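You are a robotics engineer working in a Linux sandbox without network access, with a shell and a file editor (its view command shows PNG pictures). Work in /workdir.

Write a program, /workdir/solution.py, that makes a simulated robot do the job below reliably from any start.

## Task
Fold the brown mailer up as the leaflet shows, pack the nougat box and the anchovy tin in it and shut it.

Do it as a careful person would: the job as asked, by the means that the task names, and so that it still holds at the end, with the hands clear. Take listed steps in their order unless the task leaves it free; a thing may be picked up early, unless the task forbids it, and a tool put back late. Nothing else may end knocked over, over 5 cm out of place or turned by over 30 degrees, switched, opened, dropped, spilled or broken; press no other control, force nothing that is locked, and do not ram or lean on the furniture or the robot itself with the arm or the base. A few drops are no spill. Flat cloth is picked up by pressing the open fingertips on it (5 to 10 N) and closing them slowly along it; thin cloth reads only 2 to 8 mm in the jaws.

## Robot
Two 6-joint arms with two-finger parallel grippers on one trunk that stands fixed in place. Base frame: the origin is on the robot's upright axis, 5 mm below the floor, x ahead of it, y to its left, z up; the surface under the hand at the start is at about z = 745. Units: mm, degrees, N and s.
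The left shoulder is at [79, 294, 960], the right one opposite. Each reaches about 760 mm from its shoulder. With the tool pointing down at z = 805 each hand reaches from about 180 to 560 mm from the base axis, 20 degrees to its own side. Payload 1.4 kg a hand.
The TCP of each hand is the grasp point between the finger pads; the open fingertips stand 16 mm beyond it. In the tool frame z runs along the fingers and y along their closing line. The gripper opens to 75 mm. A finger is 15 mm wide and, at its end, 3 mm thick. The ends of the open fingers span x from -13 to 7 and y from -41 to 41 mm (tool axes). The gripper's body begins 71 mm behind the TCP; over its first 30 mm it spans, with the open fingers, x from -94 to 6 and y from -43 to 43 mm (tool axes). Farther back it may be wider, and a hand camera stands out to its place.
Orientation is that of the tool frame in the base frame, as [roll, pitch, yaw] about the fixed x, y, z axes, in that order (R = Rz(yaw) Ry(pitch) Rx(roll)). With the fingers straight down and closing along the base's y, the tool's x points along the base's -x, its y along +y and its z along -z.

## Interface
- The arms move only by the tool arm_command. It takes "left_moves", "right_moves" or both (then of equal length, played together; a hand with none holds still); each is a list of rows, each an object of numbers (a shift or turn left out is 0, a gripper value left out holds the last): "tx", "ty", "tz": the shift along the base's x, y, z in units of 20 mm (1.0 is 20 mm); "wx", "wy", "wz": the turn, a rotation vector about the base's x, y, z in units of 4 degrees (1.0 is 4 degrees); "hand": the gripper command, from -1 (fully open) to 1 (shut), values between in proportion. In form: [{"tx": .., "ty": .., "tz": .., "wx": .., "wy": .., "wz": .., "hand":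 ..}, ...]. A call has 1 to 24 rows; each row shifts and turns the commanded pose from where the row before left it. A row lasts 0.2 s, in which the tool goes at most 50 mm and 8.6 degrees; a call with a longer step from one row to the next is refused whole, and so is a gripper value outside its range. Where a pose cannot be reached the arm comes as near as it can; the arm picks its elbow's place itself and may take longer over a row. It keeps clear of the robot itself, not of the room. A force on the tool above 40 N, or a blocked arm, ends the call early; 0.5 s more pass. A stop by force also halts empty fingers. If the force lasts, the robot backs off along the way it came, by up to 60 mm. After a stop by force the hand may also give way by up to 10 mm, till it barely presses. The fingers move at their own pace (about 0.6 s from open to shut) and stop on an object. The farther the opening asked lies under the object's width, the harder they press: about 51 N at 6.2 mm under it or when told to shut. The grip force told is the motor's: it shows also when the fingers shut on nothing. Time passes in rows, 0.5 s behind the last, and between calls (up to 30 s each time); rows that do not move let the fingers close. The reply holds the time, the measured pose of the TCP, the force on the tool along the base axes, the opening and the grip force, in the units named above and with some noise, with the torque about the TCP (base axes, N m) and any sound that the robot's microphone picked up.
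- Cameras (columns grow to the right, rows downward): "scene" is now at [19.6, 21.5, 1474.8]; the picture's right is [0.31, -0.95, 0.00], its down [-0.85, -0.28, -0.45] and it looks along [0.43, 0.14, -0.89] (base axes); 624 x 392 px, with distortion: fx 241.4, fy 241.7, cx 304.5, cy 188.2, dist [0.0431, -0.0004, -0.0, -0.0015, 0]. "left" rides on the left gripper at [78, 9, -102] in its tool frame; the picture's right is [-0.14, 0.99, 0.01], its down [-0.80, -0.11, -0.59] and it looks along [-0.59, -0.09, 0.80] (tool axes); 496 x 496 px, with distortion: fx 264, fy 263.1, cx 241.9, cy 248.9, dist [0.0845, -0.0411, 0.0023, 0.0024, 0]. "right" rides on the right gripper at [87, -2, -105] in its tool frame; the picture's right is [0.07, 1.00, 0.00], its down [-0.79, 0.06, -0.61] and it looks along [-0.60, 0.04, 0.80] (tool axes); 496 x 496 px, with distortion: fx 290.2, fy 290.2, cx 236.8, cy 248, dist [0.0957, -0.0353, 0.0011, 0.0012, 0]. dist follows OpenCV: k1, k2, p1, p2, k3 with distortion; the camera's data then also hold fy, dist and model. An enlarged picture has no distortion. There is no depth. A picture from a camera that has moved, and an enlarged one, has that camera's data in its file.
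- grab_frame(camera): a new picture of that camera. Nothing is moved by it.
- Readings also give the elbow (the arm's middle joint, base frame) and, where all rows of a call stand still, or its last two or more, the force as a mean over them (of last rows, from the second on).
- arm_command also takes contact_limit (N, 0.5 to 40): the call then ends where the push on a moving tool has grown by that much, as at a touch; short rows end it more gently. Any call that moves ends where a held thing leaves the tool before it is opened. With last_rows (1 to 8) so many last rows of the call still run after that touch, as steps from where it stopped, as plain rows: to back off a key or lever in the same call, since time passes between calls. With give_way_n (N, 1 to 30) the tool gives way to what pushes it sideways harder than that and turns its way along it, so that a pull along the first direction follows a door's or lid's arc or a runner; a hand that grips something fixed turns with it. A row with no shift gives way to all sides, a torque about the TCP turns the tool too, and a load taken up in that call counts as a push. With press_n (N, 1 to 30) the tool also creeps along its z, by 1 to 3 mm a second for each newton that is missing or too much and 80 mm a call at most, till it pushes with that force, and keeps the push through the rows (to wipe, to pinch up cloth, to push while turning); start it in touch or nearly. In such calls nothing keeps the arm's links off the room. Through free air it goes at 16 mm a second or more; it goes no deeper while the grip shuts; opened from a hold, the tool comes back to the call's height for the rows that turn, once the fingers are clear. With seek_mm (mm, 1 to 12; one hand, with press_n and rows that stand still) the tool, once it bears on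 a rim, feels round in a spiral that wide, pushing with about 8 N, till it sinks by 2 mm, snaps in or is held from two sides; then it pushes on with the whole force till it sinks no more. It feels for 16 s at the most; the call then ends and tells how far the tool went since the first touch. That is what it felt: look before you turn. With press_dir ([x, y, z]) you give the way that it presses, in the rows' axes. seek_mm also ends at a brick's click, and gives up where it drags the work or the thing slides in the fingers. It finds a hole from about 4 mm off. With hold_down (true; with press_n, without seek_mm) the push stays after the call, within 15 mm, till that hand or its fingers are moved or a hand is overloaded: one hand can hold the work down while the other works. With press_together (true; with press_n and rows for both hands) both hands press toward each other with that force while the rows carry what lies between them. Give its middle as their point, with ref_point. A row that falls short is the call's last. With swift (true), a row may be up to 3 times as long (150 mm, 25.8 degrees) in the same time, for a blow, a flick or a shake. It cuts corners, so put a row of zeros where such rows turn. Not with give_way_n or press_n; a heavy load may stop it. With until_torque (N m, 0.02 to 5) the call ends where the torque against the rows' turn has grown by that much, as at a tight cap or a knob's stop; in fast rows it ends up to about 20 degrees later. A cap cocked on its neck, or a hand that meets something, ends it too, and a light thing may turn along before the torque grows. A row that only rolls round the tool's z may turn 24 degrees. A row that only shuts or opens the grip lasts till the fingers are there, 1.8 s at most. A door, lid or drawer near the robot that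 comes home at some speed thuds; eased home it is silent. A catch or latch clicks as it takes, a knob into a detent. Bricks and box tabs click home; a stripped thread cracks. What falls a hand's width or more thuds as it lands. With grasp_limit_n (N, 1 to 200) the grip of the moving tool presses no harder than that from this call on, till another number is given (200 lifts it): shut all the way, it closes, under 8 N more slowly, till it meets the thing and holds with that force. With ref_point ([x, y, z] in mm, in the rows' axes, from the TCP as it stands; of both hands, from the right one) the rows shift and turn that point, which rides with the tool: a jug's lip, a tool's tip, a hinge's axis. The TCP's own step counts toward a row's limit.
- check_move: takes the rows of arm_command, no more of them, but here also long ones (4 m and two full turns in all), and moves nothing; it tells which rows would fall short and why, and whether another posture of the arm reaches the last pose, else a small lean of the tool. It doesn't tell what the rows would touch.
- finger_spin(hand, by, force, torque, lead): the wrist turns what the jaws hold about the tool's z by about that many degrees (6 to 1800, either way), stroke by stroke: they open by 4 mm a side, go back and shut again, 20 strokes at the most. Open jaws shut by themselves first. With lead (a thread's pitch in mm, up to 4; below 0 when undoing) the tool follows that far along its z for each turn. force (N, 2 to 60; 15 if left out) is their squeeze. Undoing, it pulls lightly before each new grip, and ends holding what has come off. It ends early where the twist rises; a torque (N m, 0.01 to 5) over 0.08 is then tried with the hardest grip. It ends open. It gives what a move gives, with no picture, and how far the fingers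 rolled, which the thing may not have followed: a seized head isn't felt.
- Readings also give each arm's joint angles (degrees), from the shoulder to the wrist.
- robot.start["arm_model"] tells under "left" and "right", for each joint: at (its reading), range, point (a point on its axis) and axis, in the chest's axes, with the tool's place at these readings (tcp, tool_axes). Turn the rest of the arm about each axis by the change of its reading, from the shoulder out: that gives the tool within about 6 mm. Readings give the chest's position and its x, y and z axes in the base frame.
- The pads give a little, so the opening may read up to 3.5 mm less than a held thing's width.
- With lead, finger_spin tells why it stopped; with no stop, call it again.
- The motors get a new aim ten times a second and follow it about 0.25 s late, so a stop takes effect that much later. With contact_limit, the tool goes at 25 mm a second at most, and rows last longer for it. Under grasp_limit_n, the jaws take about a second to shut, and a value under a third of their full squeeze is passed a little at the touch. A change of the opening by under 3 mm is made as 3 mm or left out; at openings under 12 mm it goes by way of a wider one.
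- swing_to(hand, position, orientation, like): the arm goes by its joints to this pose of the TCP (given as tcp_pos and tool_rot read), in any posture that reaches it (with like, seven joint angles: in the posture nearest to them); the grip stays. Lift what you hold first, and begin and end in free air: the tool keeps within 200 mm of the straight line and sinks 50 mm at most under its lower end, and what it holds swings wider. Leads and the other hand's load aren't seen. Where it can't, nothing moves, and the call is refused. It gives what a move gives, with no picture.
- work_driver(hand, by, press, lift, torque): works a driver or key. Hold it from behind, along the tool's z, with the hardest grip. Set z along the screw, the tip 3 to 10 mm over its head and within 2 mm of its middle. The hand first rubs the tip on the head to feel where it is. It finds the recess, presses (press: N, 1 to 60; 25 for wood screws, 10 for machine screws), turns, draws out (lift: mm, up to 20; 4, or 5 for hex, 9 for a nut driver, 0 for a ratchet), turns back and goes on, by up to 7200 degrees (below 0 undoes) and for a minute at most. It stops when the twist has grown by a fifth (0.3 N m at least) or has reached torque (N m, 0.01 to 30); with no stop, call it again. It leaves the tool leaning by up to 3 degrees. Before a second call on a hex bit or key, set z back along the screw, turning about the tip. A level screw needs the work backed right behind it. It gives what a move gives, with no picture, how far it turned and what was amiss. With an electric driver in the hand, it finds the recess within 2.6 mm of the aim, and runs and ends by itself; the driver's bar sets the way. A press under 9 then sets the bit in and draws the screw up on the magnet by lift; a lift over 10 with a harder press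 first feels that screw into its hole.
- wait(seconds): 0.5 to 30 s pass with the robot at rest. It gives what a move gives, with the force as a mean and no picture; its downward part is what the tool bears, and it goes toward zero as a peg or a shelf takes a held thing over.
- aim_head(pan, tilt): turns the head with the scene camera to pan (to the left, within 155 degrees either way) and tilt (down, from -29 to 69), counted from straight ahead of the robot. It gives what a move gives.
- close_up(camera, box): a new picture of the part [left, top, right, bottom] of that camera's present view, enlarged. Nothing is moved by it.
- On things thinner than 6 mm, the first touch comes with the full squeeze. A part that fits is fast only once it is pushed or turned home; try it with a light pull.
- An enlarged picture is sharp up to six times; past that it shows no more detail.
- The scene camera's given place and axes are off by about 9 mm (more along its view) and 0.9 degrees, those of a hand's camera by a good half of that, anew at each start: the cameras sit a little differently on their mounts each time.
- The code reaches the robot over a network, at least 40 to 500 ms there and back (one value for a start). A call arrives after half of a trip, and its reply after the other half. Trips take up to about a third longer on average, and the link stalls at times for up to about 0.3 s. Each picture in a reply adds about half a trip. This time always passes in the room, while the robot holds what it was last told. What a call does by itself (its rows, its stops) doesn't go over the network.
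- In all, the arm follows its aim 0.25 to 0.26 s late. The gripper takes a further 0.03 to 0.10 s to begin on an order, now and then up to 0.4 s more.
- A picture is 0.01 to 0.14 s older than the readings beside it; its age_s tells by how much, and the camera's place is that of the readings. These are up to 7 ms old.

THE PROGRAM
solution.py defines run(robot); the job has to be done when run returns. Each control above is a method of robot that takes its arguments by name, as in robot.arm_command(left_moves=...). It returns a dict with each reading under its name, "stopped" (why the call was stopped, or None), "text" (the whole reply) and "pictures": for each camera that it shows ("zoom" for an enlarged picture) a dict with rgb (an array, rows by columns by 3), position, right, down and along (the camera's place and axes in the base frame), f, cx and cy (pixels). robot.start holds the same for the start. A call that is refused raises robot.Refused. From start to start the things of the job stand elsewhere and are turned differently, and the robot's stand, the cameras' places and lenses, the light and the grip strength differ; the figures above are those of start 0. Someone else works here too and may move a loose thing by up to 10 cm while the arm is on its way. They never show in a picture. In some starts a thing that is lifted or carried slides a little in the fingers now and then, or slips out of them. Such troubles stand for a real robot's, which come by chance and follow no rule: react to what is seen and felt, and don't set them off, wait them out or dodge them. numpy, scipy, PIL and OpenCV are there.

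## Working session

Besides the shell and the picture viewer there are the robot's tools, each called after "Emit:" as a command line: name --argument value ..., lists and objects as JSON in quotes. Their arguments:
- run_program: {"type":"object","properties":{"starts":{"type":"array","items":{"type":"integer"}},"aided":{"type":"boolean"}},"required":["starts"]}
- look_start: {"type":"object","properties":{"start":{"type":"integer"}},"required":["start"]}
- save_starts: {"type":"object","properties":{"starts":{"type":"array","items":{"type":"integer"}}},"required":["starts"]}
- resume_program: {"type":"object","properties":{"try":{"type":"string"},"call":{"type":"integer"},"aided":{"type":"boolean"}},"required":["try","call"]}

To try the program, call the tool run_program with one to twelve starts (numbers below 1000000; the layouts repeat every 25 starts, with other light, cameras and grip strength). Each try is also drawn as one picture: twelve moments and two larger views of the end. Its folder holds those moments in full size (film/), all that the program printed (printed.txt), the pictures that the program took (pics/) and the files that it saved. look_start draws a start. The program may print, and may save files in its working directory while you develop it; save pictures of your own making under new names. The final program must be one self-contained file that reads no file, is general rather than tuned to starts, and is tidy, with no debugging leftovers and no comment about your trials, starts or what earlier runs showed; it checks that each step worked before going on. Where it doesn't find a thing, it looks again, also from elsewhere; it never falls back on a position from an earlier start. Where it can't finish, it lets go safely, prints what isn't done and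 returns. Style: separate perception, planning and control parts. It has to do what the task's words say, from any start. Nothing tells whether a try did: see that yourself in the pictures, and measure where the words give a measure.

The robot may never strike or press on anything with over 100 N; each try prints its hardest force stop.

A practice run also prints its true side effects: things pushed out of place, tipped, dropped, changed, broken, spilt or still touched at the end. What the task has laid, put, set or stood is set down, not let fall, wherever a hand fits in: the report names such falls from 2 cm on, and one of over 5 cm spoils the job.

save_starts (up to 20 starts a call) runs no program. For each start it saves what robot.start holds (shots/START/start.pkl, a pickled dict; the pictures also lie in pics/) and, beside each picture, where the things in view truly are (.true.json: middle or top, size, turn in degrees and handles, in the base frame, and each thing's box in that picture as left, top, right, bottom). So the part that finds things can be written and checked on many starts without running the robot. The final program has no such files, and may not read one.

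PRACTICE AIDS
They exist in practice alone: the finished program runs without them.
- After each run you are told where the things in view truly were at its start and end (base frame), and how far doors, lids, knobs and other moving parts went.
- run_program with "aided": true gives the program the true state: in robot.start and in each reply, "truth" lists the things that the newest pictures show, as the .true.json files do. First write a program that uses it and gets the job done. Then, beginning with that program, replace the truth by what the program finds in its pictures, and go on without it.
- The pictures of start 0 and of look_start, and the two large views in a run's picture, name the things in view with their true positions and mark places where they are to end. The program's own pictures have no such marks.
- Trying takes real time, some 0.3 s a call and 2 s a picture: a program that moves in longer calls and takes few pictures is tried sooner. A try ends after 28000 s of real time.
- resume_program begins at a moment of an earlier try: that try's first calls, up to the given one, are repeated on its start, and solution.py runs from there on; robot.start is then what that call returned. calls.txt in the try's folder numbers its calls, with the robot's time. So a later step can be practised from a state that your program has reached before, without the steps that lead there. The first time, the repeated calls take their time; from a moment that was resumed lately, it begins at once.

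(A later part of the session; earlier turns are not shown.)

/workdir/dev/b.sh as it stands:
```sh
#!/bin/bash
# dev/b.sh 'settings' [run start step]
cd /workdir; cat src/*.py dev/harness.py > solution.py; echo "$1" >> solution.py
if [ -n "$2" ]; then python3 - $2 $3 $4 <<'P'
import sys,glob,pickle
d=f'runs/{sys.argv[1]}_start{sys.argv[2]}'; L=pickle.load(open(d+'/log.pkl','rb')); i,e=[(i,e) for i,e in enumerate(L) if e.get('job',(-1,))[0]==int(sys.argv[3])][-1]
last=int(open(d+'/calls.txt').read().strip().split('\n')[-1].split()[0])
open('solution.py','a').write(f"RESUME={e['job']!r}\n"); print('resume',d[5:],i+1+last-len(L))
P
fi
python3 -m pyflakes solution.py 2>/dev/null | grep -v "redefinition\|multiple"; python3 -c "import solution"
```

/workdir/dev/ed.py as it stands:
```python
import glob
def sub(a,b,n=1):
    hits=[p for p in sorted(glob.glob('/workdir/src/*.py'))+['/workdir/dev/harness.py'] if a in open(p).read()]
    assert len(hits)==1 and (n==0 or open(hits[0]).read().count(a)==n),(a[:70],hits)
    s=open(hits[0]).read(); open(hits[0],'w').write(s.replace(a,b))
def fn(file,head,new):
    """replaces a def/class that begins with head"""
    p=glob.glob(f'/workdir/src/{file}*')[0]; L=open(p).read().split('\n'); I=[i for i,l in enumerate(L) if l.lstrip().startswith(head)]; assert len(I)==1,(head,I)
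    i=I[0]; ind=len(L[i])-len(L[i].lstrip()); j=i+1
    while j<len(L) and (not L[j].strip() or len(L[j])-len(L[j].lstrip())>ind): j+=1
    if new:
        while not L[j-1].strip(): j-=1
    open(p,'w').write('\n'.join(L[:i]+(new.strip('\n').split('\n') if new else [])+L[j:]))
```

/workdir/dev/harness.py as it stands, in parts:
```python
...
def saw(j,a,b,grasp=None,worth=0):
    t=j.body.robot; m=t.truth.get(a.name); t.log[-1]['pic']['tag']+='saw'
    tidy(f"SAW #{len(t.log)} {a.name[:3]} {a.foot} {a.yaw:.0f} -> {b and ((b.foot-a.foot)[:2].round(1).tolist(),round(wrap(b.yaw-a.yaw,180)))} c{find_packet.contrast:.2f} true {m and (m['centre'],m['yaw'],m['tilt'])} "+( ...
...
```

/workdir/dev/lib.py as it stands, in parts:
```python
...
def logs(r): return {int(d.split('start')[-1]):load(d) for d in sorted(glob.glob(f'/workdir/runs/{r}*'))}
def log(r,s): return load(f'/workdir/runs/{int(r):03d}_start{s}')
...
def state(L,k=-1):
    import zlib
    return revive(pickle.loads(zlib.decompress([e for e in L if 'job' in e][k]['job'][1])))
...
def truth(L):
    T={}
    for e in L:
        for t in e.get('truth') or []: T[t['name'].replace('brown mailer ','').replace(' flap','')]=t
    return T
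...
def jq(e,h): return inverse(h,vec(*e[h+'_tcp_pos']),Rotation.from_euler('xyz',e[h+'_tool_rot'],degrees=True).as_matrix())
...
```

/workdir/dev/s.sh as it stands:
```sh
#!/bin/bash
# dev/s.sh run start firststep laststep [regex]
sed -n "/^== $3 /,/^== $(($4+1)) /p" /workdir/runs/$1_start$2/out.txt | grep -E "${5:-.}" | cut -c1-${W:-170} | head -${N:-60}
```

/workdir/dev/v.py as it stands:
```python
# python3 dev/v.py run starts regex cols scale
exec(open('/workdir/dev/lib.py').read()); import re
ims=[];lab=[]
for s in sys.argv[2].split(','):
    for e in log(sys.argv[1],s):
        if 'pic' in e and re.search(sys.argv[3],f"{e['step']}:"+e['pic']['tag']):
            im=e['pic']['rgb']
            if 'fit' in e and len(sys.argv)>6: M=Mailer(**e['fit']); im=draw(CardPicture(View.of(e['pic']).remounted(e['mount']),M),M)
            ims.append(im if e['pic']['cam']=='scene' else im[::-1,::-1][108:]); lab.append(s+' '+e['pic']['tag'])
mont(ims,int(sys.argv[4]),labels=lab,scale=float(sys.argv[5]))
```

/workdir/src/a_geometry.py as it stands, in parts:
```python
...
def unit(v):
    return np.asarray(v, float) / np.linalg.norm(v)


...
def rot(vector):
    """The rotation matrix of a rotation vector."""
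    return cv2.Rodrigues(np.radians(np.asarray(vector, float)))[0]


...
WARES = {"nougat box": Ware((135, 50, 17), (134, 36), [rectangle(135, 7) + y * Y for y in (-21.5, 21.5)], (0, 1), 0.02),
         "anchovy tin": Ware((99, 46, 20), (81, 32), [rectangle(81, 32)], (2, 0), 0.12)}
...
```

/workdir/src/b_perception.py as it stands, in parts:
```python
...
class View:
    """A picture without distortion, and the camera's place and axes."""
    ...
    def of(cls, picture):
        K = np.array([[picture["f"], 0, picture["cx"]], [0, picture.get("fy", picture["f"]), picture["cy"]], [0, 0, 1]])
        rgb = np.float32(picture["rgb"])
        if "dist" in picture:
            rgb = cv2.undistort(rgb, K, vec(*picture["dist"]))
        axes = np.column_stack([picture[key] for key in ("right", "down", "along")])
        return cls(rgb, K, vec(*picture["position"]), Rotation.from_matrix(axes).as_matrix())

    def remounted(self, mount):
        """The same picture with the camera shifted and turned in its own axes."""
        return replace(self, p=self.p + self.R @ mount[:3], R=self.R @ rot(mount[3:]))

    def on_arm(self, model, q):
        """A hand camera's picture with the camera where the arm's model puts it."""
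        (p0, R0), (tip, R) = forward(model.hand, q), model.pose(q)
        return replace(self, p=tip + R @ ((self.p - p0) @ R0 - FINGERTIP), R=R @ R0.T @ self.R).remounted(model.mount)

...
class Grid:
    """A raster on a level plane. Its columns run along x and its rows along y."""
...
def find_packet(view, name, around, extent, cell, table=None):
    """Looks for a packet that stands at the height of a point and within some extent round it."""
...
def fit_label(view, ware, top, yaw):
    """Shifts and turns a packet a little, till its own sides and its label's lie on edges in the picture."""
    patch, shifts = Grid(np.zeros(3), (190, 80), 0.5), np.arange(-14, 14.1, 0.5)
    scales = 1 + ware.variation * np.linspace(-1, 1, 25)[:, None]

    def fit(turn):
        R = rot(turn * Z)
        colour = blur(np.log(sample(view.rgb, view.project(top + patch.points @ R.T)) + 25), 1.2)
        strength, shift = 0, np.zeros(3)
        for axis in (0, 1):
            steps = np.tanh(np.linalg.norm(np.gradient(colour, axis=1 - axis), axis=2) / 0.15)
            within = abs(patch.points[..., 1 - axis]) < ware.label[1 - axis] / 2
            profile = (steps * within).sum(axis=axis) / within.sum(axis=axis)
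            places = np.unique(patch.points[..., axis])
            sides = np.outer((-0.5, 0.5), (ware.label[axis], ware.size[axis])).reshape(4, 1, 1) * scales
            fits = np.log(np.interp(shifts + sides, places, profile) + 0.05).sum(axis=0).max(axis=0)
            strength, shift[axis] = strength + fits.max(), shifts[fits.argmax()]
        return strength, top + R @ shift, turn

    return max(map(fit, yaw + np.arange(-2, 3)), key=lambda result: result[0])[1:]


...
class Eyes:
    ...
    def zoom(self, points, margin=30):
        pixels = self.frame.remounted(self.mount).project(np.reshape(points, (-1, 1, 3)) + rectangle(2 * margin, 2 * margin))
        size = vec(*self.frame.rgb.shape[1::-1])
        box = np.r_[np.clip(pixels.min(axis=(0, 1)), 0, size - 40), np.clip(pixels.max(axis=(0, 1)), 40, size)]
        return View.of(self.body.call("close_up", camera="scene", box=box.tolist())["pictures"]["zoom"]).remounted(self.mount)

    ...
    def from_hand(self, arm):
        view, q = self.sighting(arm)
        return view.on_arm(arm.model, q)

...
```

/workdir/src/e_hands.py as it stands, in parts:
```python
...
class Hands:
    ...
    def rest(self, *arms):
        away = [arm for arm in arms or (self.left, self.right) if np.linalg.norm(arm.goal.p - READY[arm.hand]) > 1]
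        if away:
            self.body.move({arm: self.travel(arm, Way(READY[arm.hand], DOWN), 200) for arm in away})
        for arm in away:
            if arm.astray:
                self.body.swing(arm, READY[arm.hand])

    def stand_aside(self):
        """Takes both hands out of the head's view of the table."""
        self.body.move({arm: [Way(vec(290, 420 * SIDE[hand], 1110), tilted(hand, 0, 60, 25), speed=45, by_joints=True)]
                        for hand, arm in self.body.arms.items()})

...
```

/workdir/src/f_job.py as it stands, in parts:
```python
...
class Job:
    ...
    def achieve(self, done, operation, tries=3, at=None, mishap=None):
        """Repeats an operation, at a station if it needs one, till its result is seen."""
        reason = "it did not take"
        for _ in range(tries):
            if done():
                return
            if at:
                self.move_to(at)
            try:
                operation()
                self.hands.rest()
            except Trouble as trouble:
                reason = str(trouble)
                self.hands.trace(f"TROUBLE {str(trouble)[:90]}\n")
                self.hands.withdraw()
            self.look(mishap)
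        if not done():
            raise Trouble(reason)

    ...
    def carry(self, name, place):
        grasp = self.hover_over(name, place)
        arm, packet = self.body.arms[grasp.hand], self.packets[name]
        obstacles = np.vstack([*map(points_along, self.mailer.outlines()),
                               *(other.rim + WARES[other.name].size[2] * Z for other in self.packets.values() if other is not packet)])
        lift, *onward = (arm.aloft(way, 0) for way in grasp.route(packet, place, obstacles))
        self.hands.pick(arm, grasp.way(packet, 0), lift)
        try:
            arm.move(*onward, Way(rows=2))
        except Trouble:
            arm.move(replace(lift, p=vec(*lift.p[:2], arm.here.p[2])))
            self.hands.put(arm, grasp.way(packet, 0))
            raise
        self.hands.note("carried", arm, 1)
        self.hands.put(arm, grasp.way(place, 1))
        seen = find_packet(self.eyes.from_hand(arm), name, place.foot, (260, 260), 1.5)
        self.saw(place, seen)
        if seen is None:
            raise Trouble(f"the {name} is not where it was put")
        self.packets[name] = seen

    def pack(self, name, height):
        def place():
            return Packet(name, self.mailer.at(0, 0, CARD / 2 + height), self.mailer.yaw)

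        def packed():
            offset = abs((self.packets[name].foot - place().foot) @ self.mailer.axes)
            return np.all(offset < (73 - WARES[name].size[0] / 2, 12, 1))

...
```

Emit:
resume_program --try "060_start29" --call 519 --aided true

```text
start 29: the program ran to its end; ended at 1312 s after 269 calls; force stops 0; side effects: none; picture: runs/064_start29/film.png
truly, at the start (base frame, mm): brown mailer middle [405.0, 170.0, 734.0], turned -174.0 degrees; nougat box middle [393.0, 462.0, 741.0], turned 31.0 degrees; brown mailer inside top [406.0, 166.0, 736.0], turned -174.0 degrees; anchovy tin middle [382.0, -194.0, 743.0], turned 121.0 degrees; brown mailer right lid wing middle [320.0, -8.0, 734.0], turned to 0.0 degrees (shut 90.0, open 0.0); brown mailer right back ear middle [301.0, 76.0, 734.0], turned to 0.0 degrees (shut 90.0, open 0.0); brown mailer right front ear middle [284.0, 241.0, 734.0], turned to -0.0 degrees (shut 90.0, open 0.0); brown mailer right wall top middle [249.0, 154.0, 734.0], turned to -0.0 degrees (shut 90.0, open 0.0); brown mailer right outer wall middle [282.0, 157.0, 734.0], turned to -0.0 degrees (shut 90.0, open 0.0); brown mailer right inner wall middle [215.0, 150.0, 734.0], turned to -0.0 degrees (shut 90.0, open 0.0); brown mailer lid middle [423.0, 4.0, 734.0], turned to -0.0 degrees (shut 90.0, open 0.0); brown mailer back wall middle [415.0, 86.0, 734.0], turned to -0.0 degrees (shut 90.0, open 0.0); brown mailer front wall middle [396.0, 254.0, 734.0], turned to 0.0 degrees (shut 90.0, open 0.0); brown mailer tuck flap middle [432.0, -75.0, 734.0], turned to -0.0 degrees (shut 90.0, open 0.0); brown mailer left lid wing middle [527.0, 15.0, 734.0], turned to 0.0 degrees (shut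 90.0, open 0.0); brown mailer left front ear middle [510.0, 265.0, 734.0], turned to -0.0 degrees (shut 90.0, open 0.0)
truly, at the end (base frame, mm): brown mailer middle [411.0, 9.0, 734.0], turned 0.0 degrees; nougat box middle [395.0, 10.0, 744.0], turned 0.0 degrees; brown mailer inside top [411.0, 13.0, 736.0], turned 0.0 degrees; anchovy tin middle [386.0, -411.0, 743.0], turned 120.0 degrees; brown mailer tuck flap middle [411.0, 152.0, 873.0], turned to 68.2 degrees (shut 90.0, open 0.0); brown mailer left lid wing middle [329.0, 99.0, 841.0], turned to 88.7 degrees (shut 90.0, open 0.0); brown mailer left wall top middle [321.0, 9.0, 796.0], turned to 82.5 degrees (shut 90.0, open 0.0); brown mailer front wall middle [411.0, -45.0, 764.0], turned to 89.4 degrees (shut 90.0, open 0.0); brown mailer lid middle [411.0, 110.0, 821.0], turned to -59.9 degrees (shut 90.0, open 0.0); brown mailer left inner wall middle [325.0, 9.0, 766.0], turned to 96.8 degrees (shut 90.0, open 0.0); brown mailer left outer wall middle [318.0, 9.0, 765.0], turned to 89.6 degrees (shut 90.0, open 0.0); brown mailer right lid wing middle [496.0, 99.0, 840.0], turned to 83.7 degrees (shut 90.0, open 0.0); brown mailer right front ear middle [501.0, -21.0, 764.0], turned to 89.5 degrees (shut 90.0, open 0.0); brown mailer right wall top middle [502.0, 9.0, 796.0], turned to 81.8 degrees (shut 90.0, open 0.0); mailer leaflet middle [637.0, -276.0, 865.0], turned -100.0 degrees; brown mailer back wall middle [411.0, 64.0, 765.0], turned to 89.2 degrees (shut 90.0, open 0.0)
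truly, parts that move: brown mailer right lid wing turns from 90 (shut) to 0 (open) degrees: 0 at the start, 0 to 154.2 on the way, 83.7 at the end; brown mailer right back ear turns from 90 (shut) to 0 (open) degrees: 0 at the start, 0 to 90.1 on the way, 89.5 at the end; brown mailer right front ear turns from 90 (shut) to 0 (open) degrees: -0 at the start, -0 to 90 on the way, 89.5 at the end; brown mailer right wall top turns from 90 (shut) to 0 (open) degrees: -0 at the start, -0 to 99.5 on the way, 81.8 at the end; brown mailer right outer wall turns from 90 (shut) to 0 (open) degrees: -0 at the start, -0 to 90.4 on the way, 89.6 at the end; brown mailer right inner wall turns from 90 (shut) to 0 (open) degrees: -0 at the start, -0 to 110.2 on the way, 97.5 at the end; brown mailer lid turns from 90 (shut) to 0 (open) degrees: -0 at the start, -99.4 to -0 on the way, -59.9 at the end; brown mailer back wall turns from 90 (shut) to 0 (open) degrees: -0 at the start, -0 to 90.1 on the way, 89.2 at the end
```

```bash
cd /workdir && N=100 dev/s.sh 064 29 8 14
```

```text
== 8 seat the tabs #100 t957 cpu5
LOOK #106 t975 q0.96 399 55 -90 (+3 -3 -2 -1) rwt=94(77) riw=93(102)
. seat #110 t986 r e[-3 0 4] F[0 0 -6] w9.0 | 396 58 -89 riw=102 rwt=78
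NOTE 111 ['heard: click, click'] ['achieve', 'seat_tabs']
. seat #112 t988 r e[-5 1 8] F[0 0 -12] w9.0 | 397 58 -89 riw=100 rwt=81
LOOK #116 t996 q0.96 400 55 -90 (+3 -3 -2 -1) rwt=95(81)
== 9 fold the lid's wings #117 t998 cpu6
. w65 #123 t1016 l e[1 -6 6] F[-1 -1 0] w0.0 | 397 59 -90 tilt1 llw=65
. wend #126 t1024 l e[-4 2 -5] F[1 -1 -2] w0.0 | 398 59 -90 llw=153 l=-49
LOOK #130 t1034 q0.96 401 56 -91 (+3 -2 -2 -1) llw=89
. w65 #136 t1053 r e[1 6 5] F[-1 1 0] w0.0 | 398 58 -91 tilt1 riw=98 rlw=66
. wend #139 t1061 r e[-4 -3 -6] F[1 1 -2] w0.0 | 399 58 -90 liw=99 lwt=82 rlw=154
LOOK #143 t1072 q0.95 402 56 -91 (+3 -2 -2 -1) rlw=89
== 10 fold the tuck flap #144 t1074 cpu8
LOOK #150 t1095 q0.92 415 10 -0 (+1 -2 -2 -0)
. tucked #157 t1120 l e[0 0 5] F[0 0 0] w2.4 | 414 12 0 llw=89 l=-99 rlw=89 t=118
LOOK #163 t1132 q0.86 415 10 -0 (+1 -2 -2 -0) l=-56(-59) t=66(68)
== 11 pack the nougat box #164 t1134 cpu9
SAW #167 nou [400.4 548.5 730.9] 30 -> ([-1.3, -2.0], 0) c0.75 true ([393.0, 543.0, 741.0], 31.0, 0) left p15 [30. -0.] w13
. picked #169 t1145 l e[0 0 3] F[0 0 0] w49.2 | 414 12 0
. carried #174 t1160 l e[1 -1 0] F[0 0 0] w48.9 | 414 12 0 l=-59 t=68
. placed #186 t1172 l e[-1 1 5] F[1 0 -2] w49.2 | 414 12 0
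SAW #189 nou [415.3 9.7 733.9] -0 -> ([11.5, -0.5], -1) c0.44 true ([411.0, 15.0, 744.0], 0.0, 0)
LOOK #191 t1182 q0.88 415 10 -0 (+1 -2 -2 -0)
SAW #194 nou [426.8 9.1 733.9] -1 -> ([-1.5, 2.0], 0) c0.44 true ([411.0, 15.0, 744.0], 0.0, 0) left p15 [-1. -0.] w13
. picked #196 t1194 l e[-1 -2 4] F[0 0 0] w48.6 | 413 11 0
. carried #200 t1205 l e[-1 0 -4] F[0 0 0] w48.6 | 413 11 0 rlw=87
. placed #212 t1216 l e[-2 0 7] F[1 0 -2] w48.6 | 413 11 0
SAW #215 nou [415.4 9.6 733.9] -0 -> ([-11.0, 0.0], -1) c0.37 true ([400.0, 14.0, 744.0], 0.0, 0)
LOOK #217 t1225 q0.88 415 9 -1 (+2 -2 -2 -1)
SAW #220 nou [404.4 9.6 733.9] -1 -> ([0.5, 1.0], 0) c0.37 true ([400.0, 14.0, 744.0], 0.0, 0) left p15 [-1. -1.] w13
. picked #222 t1238 l e[0 -2 3] F[0 0 0] w48.6 | 413 10 0
. carried #226 t1248 l e[-1 0 0] F[0 0 0] w48.6 | 413 10 0
. placed #238 t1259 l e[1 -1 6] F[0 0 -2] w48.6 | 413 10 0
SAW #241 nou [415.1 8.7 733.9] -1 -> ([13.5, -0.5], 0) c0.44 true ([412.0, 11.0, 744.0], 0.0, 0)
LOOK #243 t1269 q0.88 415 8 -1 (+2 -2 -2 -1)
SAW #246 nou [428.6 8.2 733.9] -1 -> ([4.5, -0.1], 0) c0.43 true ([412.0, 11.0, 744.0], 0.0, 0) left p15 [-1. -1.] w13
. picked #248 t1281 l e[2 -1 4] F[0 0 0] w48.9 | 414 10 0
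. carried #252 t1292 l e[-1 0 -3] F[0 0 0] w48.9 | 414 10 0 l=-60 rlw=84
. placed #264 t1303 l e[2 -2 2] F[0 1 -6] w48.6 | 411 10 0
SAW #267 nou [415. 7.6 733.9] -1 -> ([-17.5, -2.5], 0) c0.36 true ([395.0, 10.0, 744.0], 0.0, 0)
LOOK #269 t1312 q0.88 413 7 -1 (+2 -2 -2 -1) rlw=85
EXC Trouble('it did not take') ['<lambda>:1649', 'pack:1854', 'achieve:1670']
```

```bash
cd /workdir && W=130 dev/s.sh 064 29 6 7 'over|down|squee|free|NOTE|TROU|LOOK'; python3 dev/v.py 064 29 'saw|191' 5 0.6
```

```text
LOOK #8 t812 q0.98 405 54 -89 (+1 -2 -2 -0) bw=88
. over #32 t856 r e[-1 5 1] F[0 0 -4] w45.9 | 406 61 -88 riw=14 row=90 rwt=99
. down #38 t861 r e[-2 1 -1] F[0 0 -3] w45.9 | 406 61 -88 riw=48
NOTE 42 ['stopped in row 1 (right hand): the held thing left the tool'] ['operation', 'roll_side']
. squeezed #46 t871 r e[2 2 1] F[0 -1 0] w8.7 | 406 61 -88 fw=90 riw=110
. free #48 t874 r e[3 2 1] F[0 0 0] w29.7 | 406 61 -88 lbe=90 rwt=70
LOOK #53 t883 q0.97 409 58 -88 (+3 -3 -2 -0) bw=91 rfe=92(90) rbe=92(90) row=91 rwt=87(70) riw=91(109)
. over #78 t928 l e[-8 -25 1] F[-3 -4 -2] w46.5 | 411 46 -89 liw=10 low=90 lwt=99 riw=106 rwt=75
. down #84 t933 l e[2 3 0] F[2 2 -3] w46.5 | 411 46 -89 liw=60
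NOTE 88 ['heard: click, click', 'stopped in row 1 (left hand): the held thing left the tool'] ['operation', 'roll_side']
. squeezed #92 t942 l e[0 -3 2] F[-1 3 0] w8.7 | 411 54 -89
. free #94 t946 l e[-1 0 0] F[0 0 0] w30.0 | 411 54 -89
LOOK #99 t954 q0.96 414 51 -89 (+3 -2 -2 -0) fw=88 lfe=90 lbe=90 low=89 lwt=82(80) liw=97 rwt=92(76) riw=92(103)
```

View /workdir/dev/m.png

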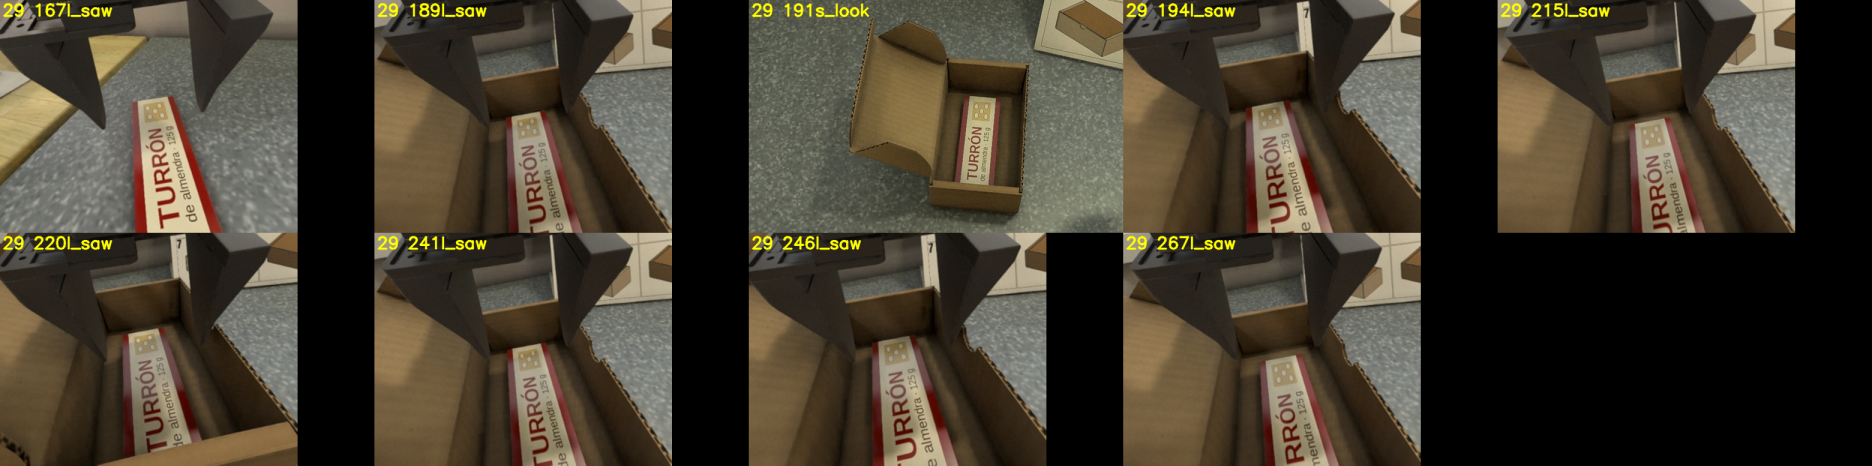

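```bash
cd /workdir && cat > /tmp/e.py <<'E'
exec(open('/workdir/dev/ed.py').read())
sub('''            fits = np.log(np.interp(shifts + sides, places, profile) + 0.05).sum(axis=0).max(axis=0)''',
'''            weights = np.where(sides * unit((top - view.p)[:2]).dot(R[:2, axis]) < -0.5 * abs(sides), 0.4, 1)  # the near end may be hidden
            fits = (weights * np.log(np.interp(shifts + sides, places, profile) + 0.05)).sum(axis=0).max(axis=0)''')
sub('axis=2) / 0.15)','axis=2) / SAT)')
sub('''        seen = find_packet(self.eyes.from_hand(arm), name, place.foot, (260, 260), 1.5)
        self.saw(place, seen)''','''        self.hands.rest()
        self.hands.stand_aside()
        seen = find_packet(self.eyes.zoom(place.rim, 50), name, place.foot, (260, 260), 1.5)
        self.saw(place, seen)''')
sub('(73 - WARES[name].size[0] / 2, 12, 1)','(76 - WARES[name].size[0] / 2, 12, 1)')
E
python3 /tmp/e.py; cat > dev/t5.py <<'E'
exec(open('/workdir/dev/lib.py').read())
C=[]
for r in sys.argv[1].split(','):
  for s,L in logs(r).items():
    S=state(L); 
    for i,e in enumerate(L):
        if 'pic' not in e or not('saw' in e['pic']['tag'] or 'fit' in e and e['step'] in(11,12)): continue
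        T={t['name']:t for t in e['truth']}; F=[x for x in L[:i+1] if 'fit' in x][-1]; d=F['fit']['centre']-truth([F])['brown mailer']['centre']
        v=View.of(e['pic']); c=e['pic']['cam']; v=v.remounted(S['eyes']['mount']) if c=='scene' else v.on_arm(S[c]['model'],jq(e['state'],c))
        for n in WARES:
            if n in T:
                p=T[n]['centre']+d-WARES[n].size[2]/2*Z
                if np.linalg.norm((p-(F['fit']['centre'] if c=='scene' else e['state'][c+'_tcp_pos']))[:2])<45: C.append((f'{s}{c[0]}{n[0]}',v,n,p))
for SAT in eval(sys.argv[2]):
    o=[]
    for k,v,n,p in C:
        f=find_packet(v,n,p+(3,-2,0),(260,260),1.5); o.append(k+(':%.0f,%.0f'%tuple(((f.foot-p)@rot(f.yaw*Z))[:2]) if f else ':None'))
    print(SAT,' '.join(o))
E
python3 dev/t5.py 060,064 "(.15,.3,.6)"
```

```text
0.15 26ln:3,-2 26ln:4,-0 26ra:3,4 26ra:4,5 29ln:2,2 29ln:7,4 29ra:2,4 29ra:1,9 31ln:2,2 31ln:-3,0 31ra:-1,1 31ra:1,-2 43ln:3,2 43ln:5,2 43ra:-4,-0 43ra:-3,-2 29ln:7,3 29ln:3,-3 29sn:2,0 29ln:2,-1 29ln:3,-2 29sn:-0,0 29ln:2,-1 29ln:4,-0 29sn:0,1 29ln:1,-0 29ln:1,-3 29sn:16,0
0.3 26ln:3,-2 26ln:4,-0 26ra:3,4 26ra:3,5 29ln:2,2 29ln:7,4 29ra:2,4 29ra:1,9 31ln:2,2 31ln:-3,0 31ra:-1,1 31ra:1,-2 43ln:3,2 43ln:5,2 43ra:-4,-0 43ra:-3,-2 29ln:7,3 29ln:3,-3 29sn:1,0 29ln:2,-1 29ln:3,-2 29sn:-0,0 29ln:2,-1 29ln:4,-0 29sn:-0,0 29ln:1,-0 29ln:1,-3 29sn:16,0
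0.6 26ln:3,-2 26ln:4,-0 26ra:3,4 26ra:4,5 29ln:2,2 29ln:7,4 29ra:2,4 29ra:1,9 31ln:2,2 31ln:-3,0 31ra:-1,1 31ra:1,-2 43ln:3,2 43ln:5,2 43ra:-4,-0 43ra:-3,-2 29ln:7,3 29ln:3,-3 29sn:1,0 29ln:2,-1 29ln:4,-2 29sn:-0,0 29ln:2,-1 29ln:4,-0 29sn:-0,0 29ln:1,-0 29ln:1,-3 29sn:16,0
```

```bash
cd /workdir && cat > /tmp/e.py <<'E'
exec(open('/workdir/dev/ed.py').read())
sub('/ SAT)','/ 0.3)'); sub('np.arange(-14, 14.1, 0.5)','np.arange(-20, 20.1, 0.5)'); sub('Grid(np.zeros(3), (190, 80), 0.5)','Grid(np.zeros(3), (190, 100), 0.5)')
E
python3 /tmp/e.py; python3 dev/t5.py 060,064 "(.3,)"; dev/b.sh '' 064 29 11
```

```text
0.3 26ln:3,-2 26ln:4,-0 26ra:3,4 26ra:3,5 29ln:2,2 29ln:7,4 29ra:2,4 29ra:1,9 31ln:2,2 31ln:-3,0 31ra:-1,1 31ra:1,-2 43ln:3,2 43ln:5,2 43ra:-4,-0 43ra:-3,-2 29ln:7,3 29ln:3,-3 29sn:1,0 29ln:2,-1 29ln:3,-2 29sn:-0,0 29ln:2,-1 29ln:4,-0 29sn:-0,0 29ln:1,-0 29ln:1,-3 29sn:-2,0
resume 064_start29 683
```

Emit:
resume_program --try "064_start29" --call 683 --aided true

```text
start 29: the program ran to its end; ended at 1297 s after 101 calls; force stops 0; side effects: none; picture: runs/065_start29/film.png
truly, at the start (base frame, mm): brown mailer middle [405.0, 170.0, 734.0], turned -174.0 degrees; nougat box middle [393.0, 462.0, 741.0], turned 31.0 degrees; brown mailer inside top [406.0, 166.0, 736.0], turned -174.0 degrees; anchovy tin middle [382.0, -194.0, 743.0], turned 121.0 degrees; brown mailer right lid wing middle [320.0, -8.0, 734.0], turned to 0.0 degrees (shut 90.0, open 0.0); brown mailer right back ear middle [301.0, 76.0, 734.0], turned to 0.0 degrees (shut 90.0, open 0.0); brown mailer right front ear middle [284.0, 241.0, 734.0], turned to -0.0 degrees (shut 90.0, open 0.0); brown mailer right wall top middle [249.0, 154.0, 734.0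], turned to -0.0 degrees (shut 90.0, open 0.0); brown mailer right outer wall middle [282.0, 157.0, 734.0], turned to -0.0 degrees (shut 90.0, open 0.0); brown mailer right inner wall middle [215.0, 150.0, 734.0], turned to -0.0 degrees (shut 90.0, open 0.0); brown mailer lid middle [423.0, 4.0, 734.0], turned to -0.0 degrees (shut 90.0, open 0.0); brown mailer back wall middle [415.0, 86.0, 734.0], turned to -0.0 degrees (shut 90.0, open 0.0); brown mailer front wall middle [396.0, 254.0, 734.0], turned to 0.0 degrees (shut 90.0, open 0.0); brown mailer tuck flap middle [432.0, -75.0, 734.0], turned to -0.0 degrees (shut 90.0, open 0.0); brown mailer left lid wing middle [527.0, 15.0, 734.0], turned to 0.0 degrees (shut 90.0, open 0.0); brown mailer left front ear middle [510.0, 265.0, 734.0], turned to -0.0 degrees (shut 90.0, open 0.0)
truly, at the end (base frame, mm): brown mailer left wall top middle [323.0, 8.0, 796.0], turned to 82.0 degrees (shut 90.0, open 0.0); brown mailer front wall middle [414.0, -45.0, 764.0], turned to 89.3 degrees (shut 90.0, open 0.0); brown mailer tuck flap middle [414.0, -42.0, 764.0], turned to 88.1 degrees (shut 90.0, open 0.0); brown mailer left lid wing middle [331.0, 10.0, 771.0], turned to 89.0 degrees (shut 90.0, open 0.0); brown mailer left inner wall middle [327.0, 8.0, 766.0], turned to 97.3 degrees (shut 90.0, open 0.0); brown mailer left outer wall middle [320.0, 8.0, 765.0], turned to 89.6 degrees (shut 90.0, open 0.0); brown mailer lid middle [414.0, 9.0, 793.0], turned to 91.5 degrees (shut 90.0, open 0.0); brown mailer right front ear middle [504.0, -21.0, 764.0], turned to 89.5 degrees (shut 90.0, open 0.0); brown mailer right wall top middle [504.0, 9.0, 796.0], turned to 81.8 degrees (shut 90.0, open 0.0); mailer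 leaflet middle [637.0, -276.0, 865.0], turned -100.0 degrees; brown mailer back wall middle [413.0, 62.0, 765.0], turned to 91.1 degrees (shut 90.0, open 0.0); brown mailer right lid wing middle [496.0, 10.0, 770.0], turned to 89.0 degrees (shut 90.0, open 0.0); brown mailer right inner wall middle [500.0, 9.0, 766.0], turned to 97.5 degrees (shut 90.0, open 0.0); brown mailer right outer wall middle [507.0, 9.0, 765.0], turned to 89.6 degrees (shut 90.0, open 0.0)
truly, parts that move: brown mailer right lid wing turns from 90 (shut) to 0 (open) degrees: 0 at the start, 0 to 154.2 on the way, 89 at the end; brown mailer right back ear turns from 90 (shut) to 0 (open) degrees: 0 at the start, 0 to 90.1 on the way, 89.5 at the end; brown mailer right front ear turns from 90 (shut) to 0 (open) degrees: -0 at the start, -0 to 90 on the way, 89.5 at the end; brown mailer right wall top turns from 90 (shut) to 0 (open) degrees: -0 at the start, -0 to 99.5 on the way, 81.8 at the end; brown mailer right outer wall turns from 90 (shut) to 0 (open) degrees: -0 at the start, -0 to 90.4 on the way, 89.6 at the end; brown mailer right inner wall turns from 90 (shut) to 0 (open) degrees: -0 at the start, -0 to 110.2 on the way, 97.5 at the end; brown mailer lid turns from 90 (shut) to 0 (open) degrees: -0 at the start, -99.4 to 91.5 on the way, 91.5 at the end; brown mailer back wall turns from 90 (shut) to 0 (open) degrees: -0 at the start, -0 to 91.3 on the way, 91.1 at the end
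```

```bash
cd /workdir && N=100 dev/s.sh 065 29 11 14
```

```text
== 11 pack the nougat box #0 t1134 cpu1
SAW #3 nou [400.4 548.5 730.9] 30 -> ([-1.5, -3.0], 0) c0.74 true ([393.0, 543.0, 741.0], 31.0, 0) left p15 [30. -0.] w13
. picked #5 t1145 l e[1 -2 2] F[0 0 0] w48.9 | 414 12 0 bw=89 fw=90 lbe=90 lfe=90 liw=97 llw=89 low=90 lwt=82 rfe=90 riw=98 rwt=82
. carried #10 t1160 l e[-1 -1 0] F[0 0 0] w48.9 | 414 12 0 l=-59 rlw=89 t=68
. placed #22 t1172 l e[-1 1 5] F[1 1 -2] w48.9 | 414 12 0 rbe=90 row=90
SAW #26 nou [415.3 9.7 733.9] -0 -> ([-1.5, 2.5], -1) c0.51 true ([411.0, 14.0, 744.0], 0.0, 0)
LOOK #28 t1188 q0.88 415 10 -0 (+1 -2 -2 -0)
== 12 pack the anchovy tin #29 t1189 cpu1
SAW #32 anc [380.8 -416.7 730.9] 120 -> ([-0.8, -0.2], 0) c0.60 true ([386.0, -411.0, 743.0], 120.0, 0) right p15 [300. -0.] w12
. picked #34 t1201 r e[-1 -1 -1] F[0 0 0] w45.9 | 414 12 0
. carried #38 t1210 r e[-2 0 -1] F[0 0 0] w45.9 | 414 12 0
. placed #50 t1220 r e[-1 1 3] F[1 0 -1] w45.9 | 414 12 0
SAW #54 anc [415.3 9.6 750.9] -0 -> ([0.5, 0.5], -1) c0.80 true ([414.0, 12.0, 763.0], 180.0, 0)
LOOK #56 t1235 q0.87 415 10 -0 (+1 -2 -2 -0)
== 13 shut the lid #57 t1237 cpu2
. lid45 #61 t1246 l e[1 -5 6] F[0 -1 1] w0.0 | 414 12 0 l=-42
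. lid65 #63 t1249 l e[2 -4 6] F[0 -1 0] w0.0 | 414 12 0 l=-25
. lid85 #65 t1251 l e[2 -4 6] F[0 -1 0] w0.0 | 414 9 0 l=-8
. lid105 #67 t1254 l e[1 -4 4] F[0 -1 0] w0.0 | 414 9 0 bw=91 l=11
. lid120 #69 t1256 l e[2 -4 5] F[0 -1 0] w0.0 | 414 9 0 l=25
. lid138 #71 t1258 l e[2 -5 7] F[0 -1 -1] w0.0 | 414 9 0 l=42
. tuck66 #74 t1263 r e[-1 -1 0] F[0 0 0] w0.0 | 414 9 0 t=76
. tuck85 #76 t1265 r e[0 -1 1] F[0 1 -1] w0.0 | 414 9 0 t=90
. tuck100 #78 t1266 r e[0 -1 1] F[0 1 -1] w0.0 | 414 9 0 t=103
. tuck112 #80 t1267 r e[2 -2 1] F[0 2 -1] w0.0 | 414 9 0 t=112
. both145 #82 t1269 r e[1 -2 -2] F[0 2 0] w0.0 | 414 9 0 l=49 t=114
. both152 #84 t1270 r e[1 -2 -2] F[0 2 0] w0.0 | 414 9 0 l=56
. both159 #86 t1272 r e[0 -2 -2] F[0 2 0] w0.0 | 414 9 0 l=63
. in #88 t1275 l e[2 -5 6] F[0 -1 -2] w0.0 | 414 9 0 t=105
. home170 #91 t1278 l e[2 -5 6] F[0 0 -2] w0.0 | 414 9 0 l=74 t=102
. home180 #93 t1281 l e[1 -5 5] F[0 0 -3] w0.0 | 414 9 0 l=86 t=93
. home180 #95 t1283 l e[-1 -2 -1] F[0 0 -6] w0.0 | 414 9 0 l=92 t=88
. home180 #97 t1286 l e[-2 -1 -3] F[0 0 -10] w0.0 | 414 9 0
LOOK #100 t1295 q0.92 414 7 -0 (+0 -2 -2 -0) bw=91 l=86(92) t=86(88)
DONE
```

```bash
cd /workdir && cp src/*.py bak/v2/ && python3 dev/v.py 065 29 '56s|100s' 2 0.8 o; dev/b.sh ''
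```

```text
(no output)
```

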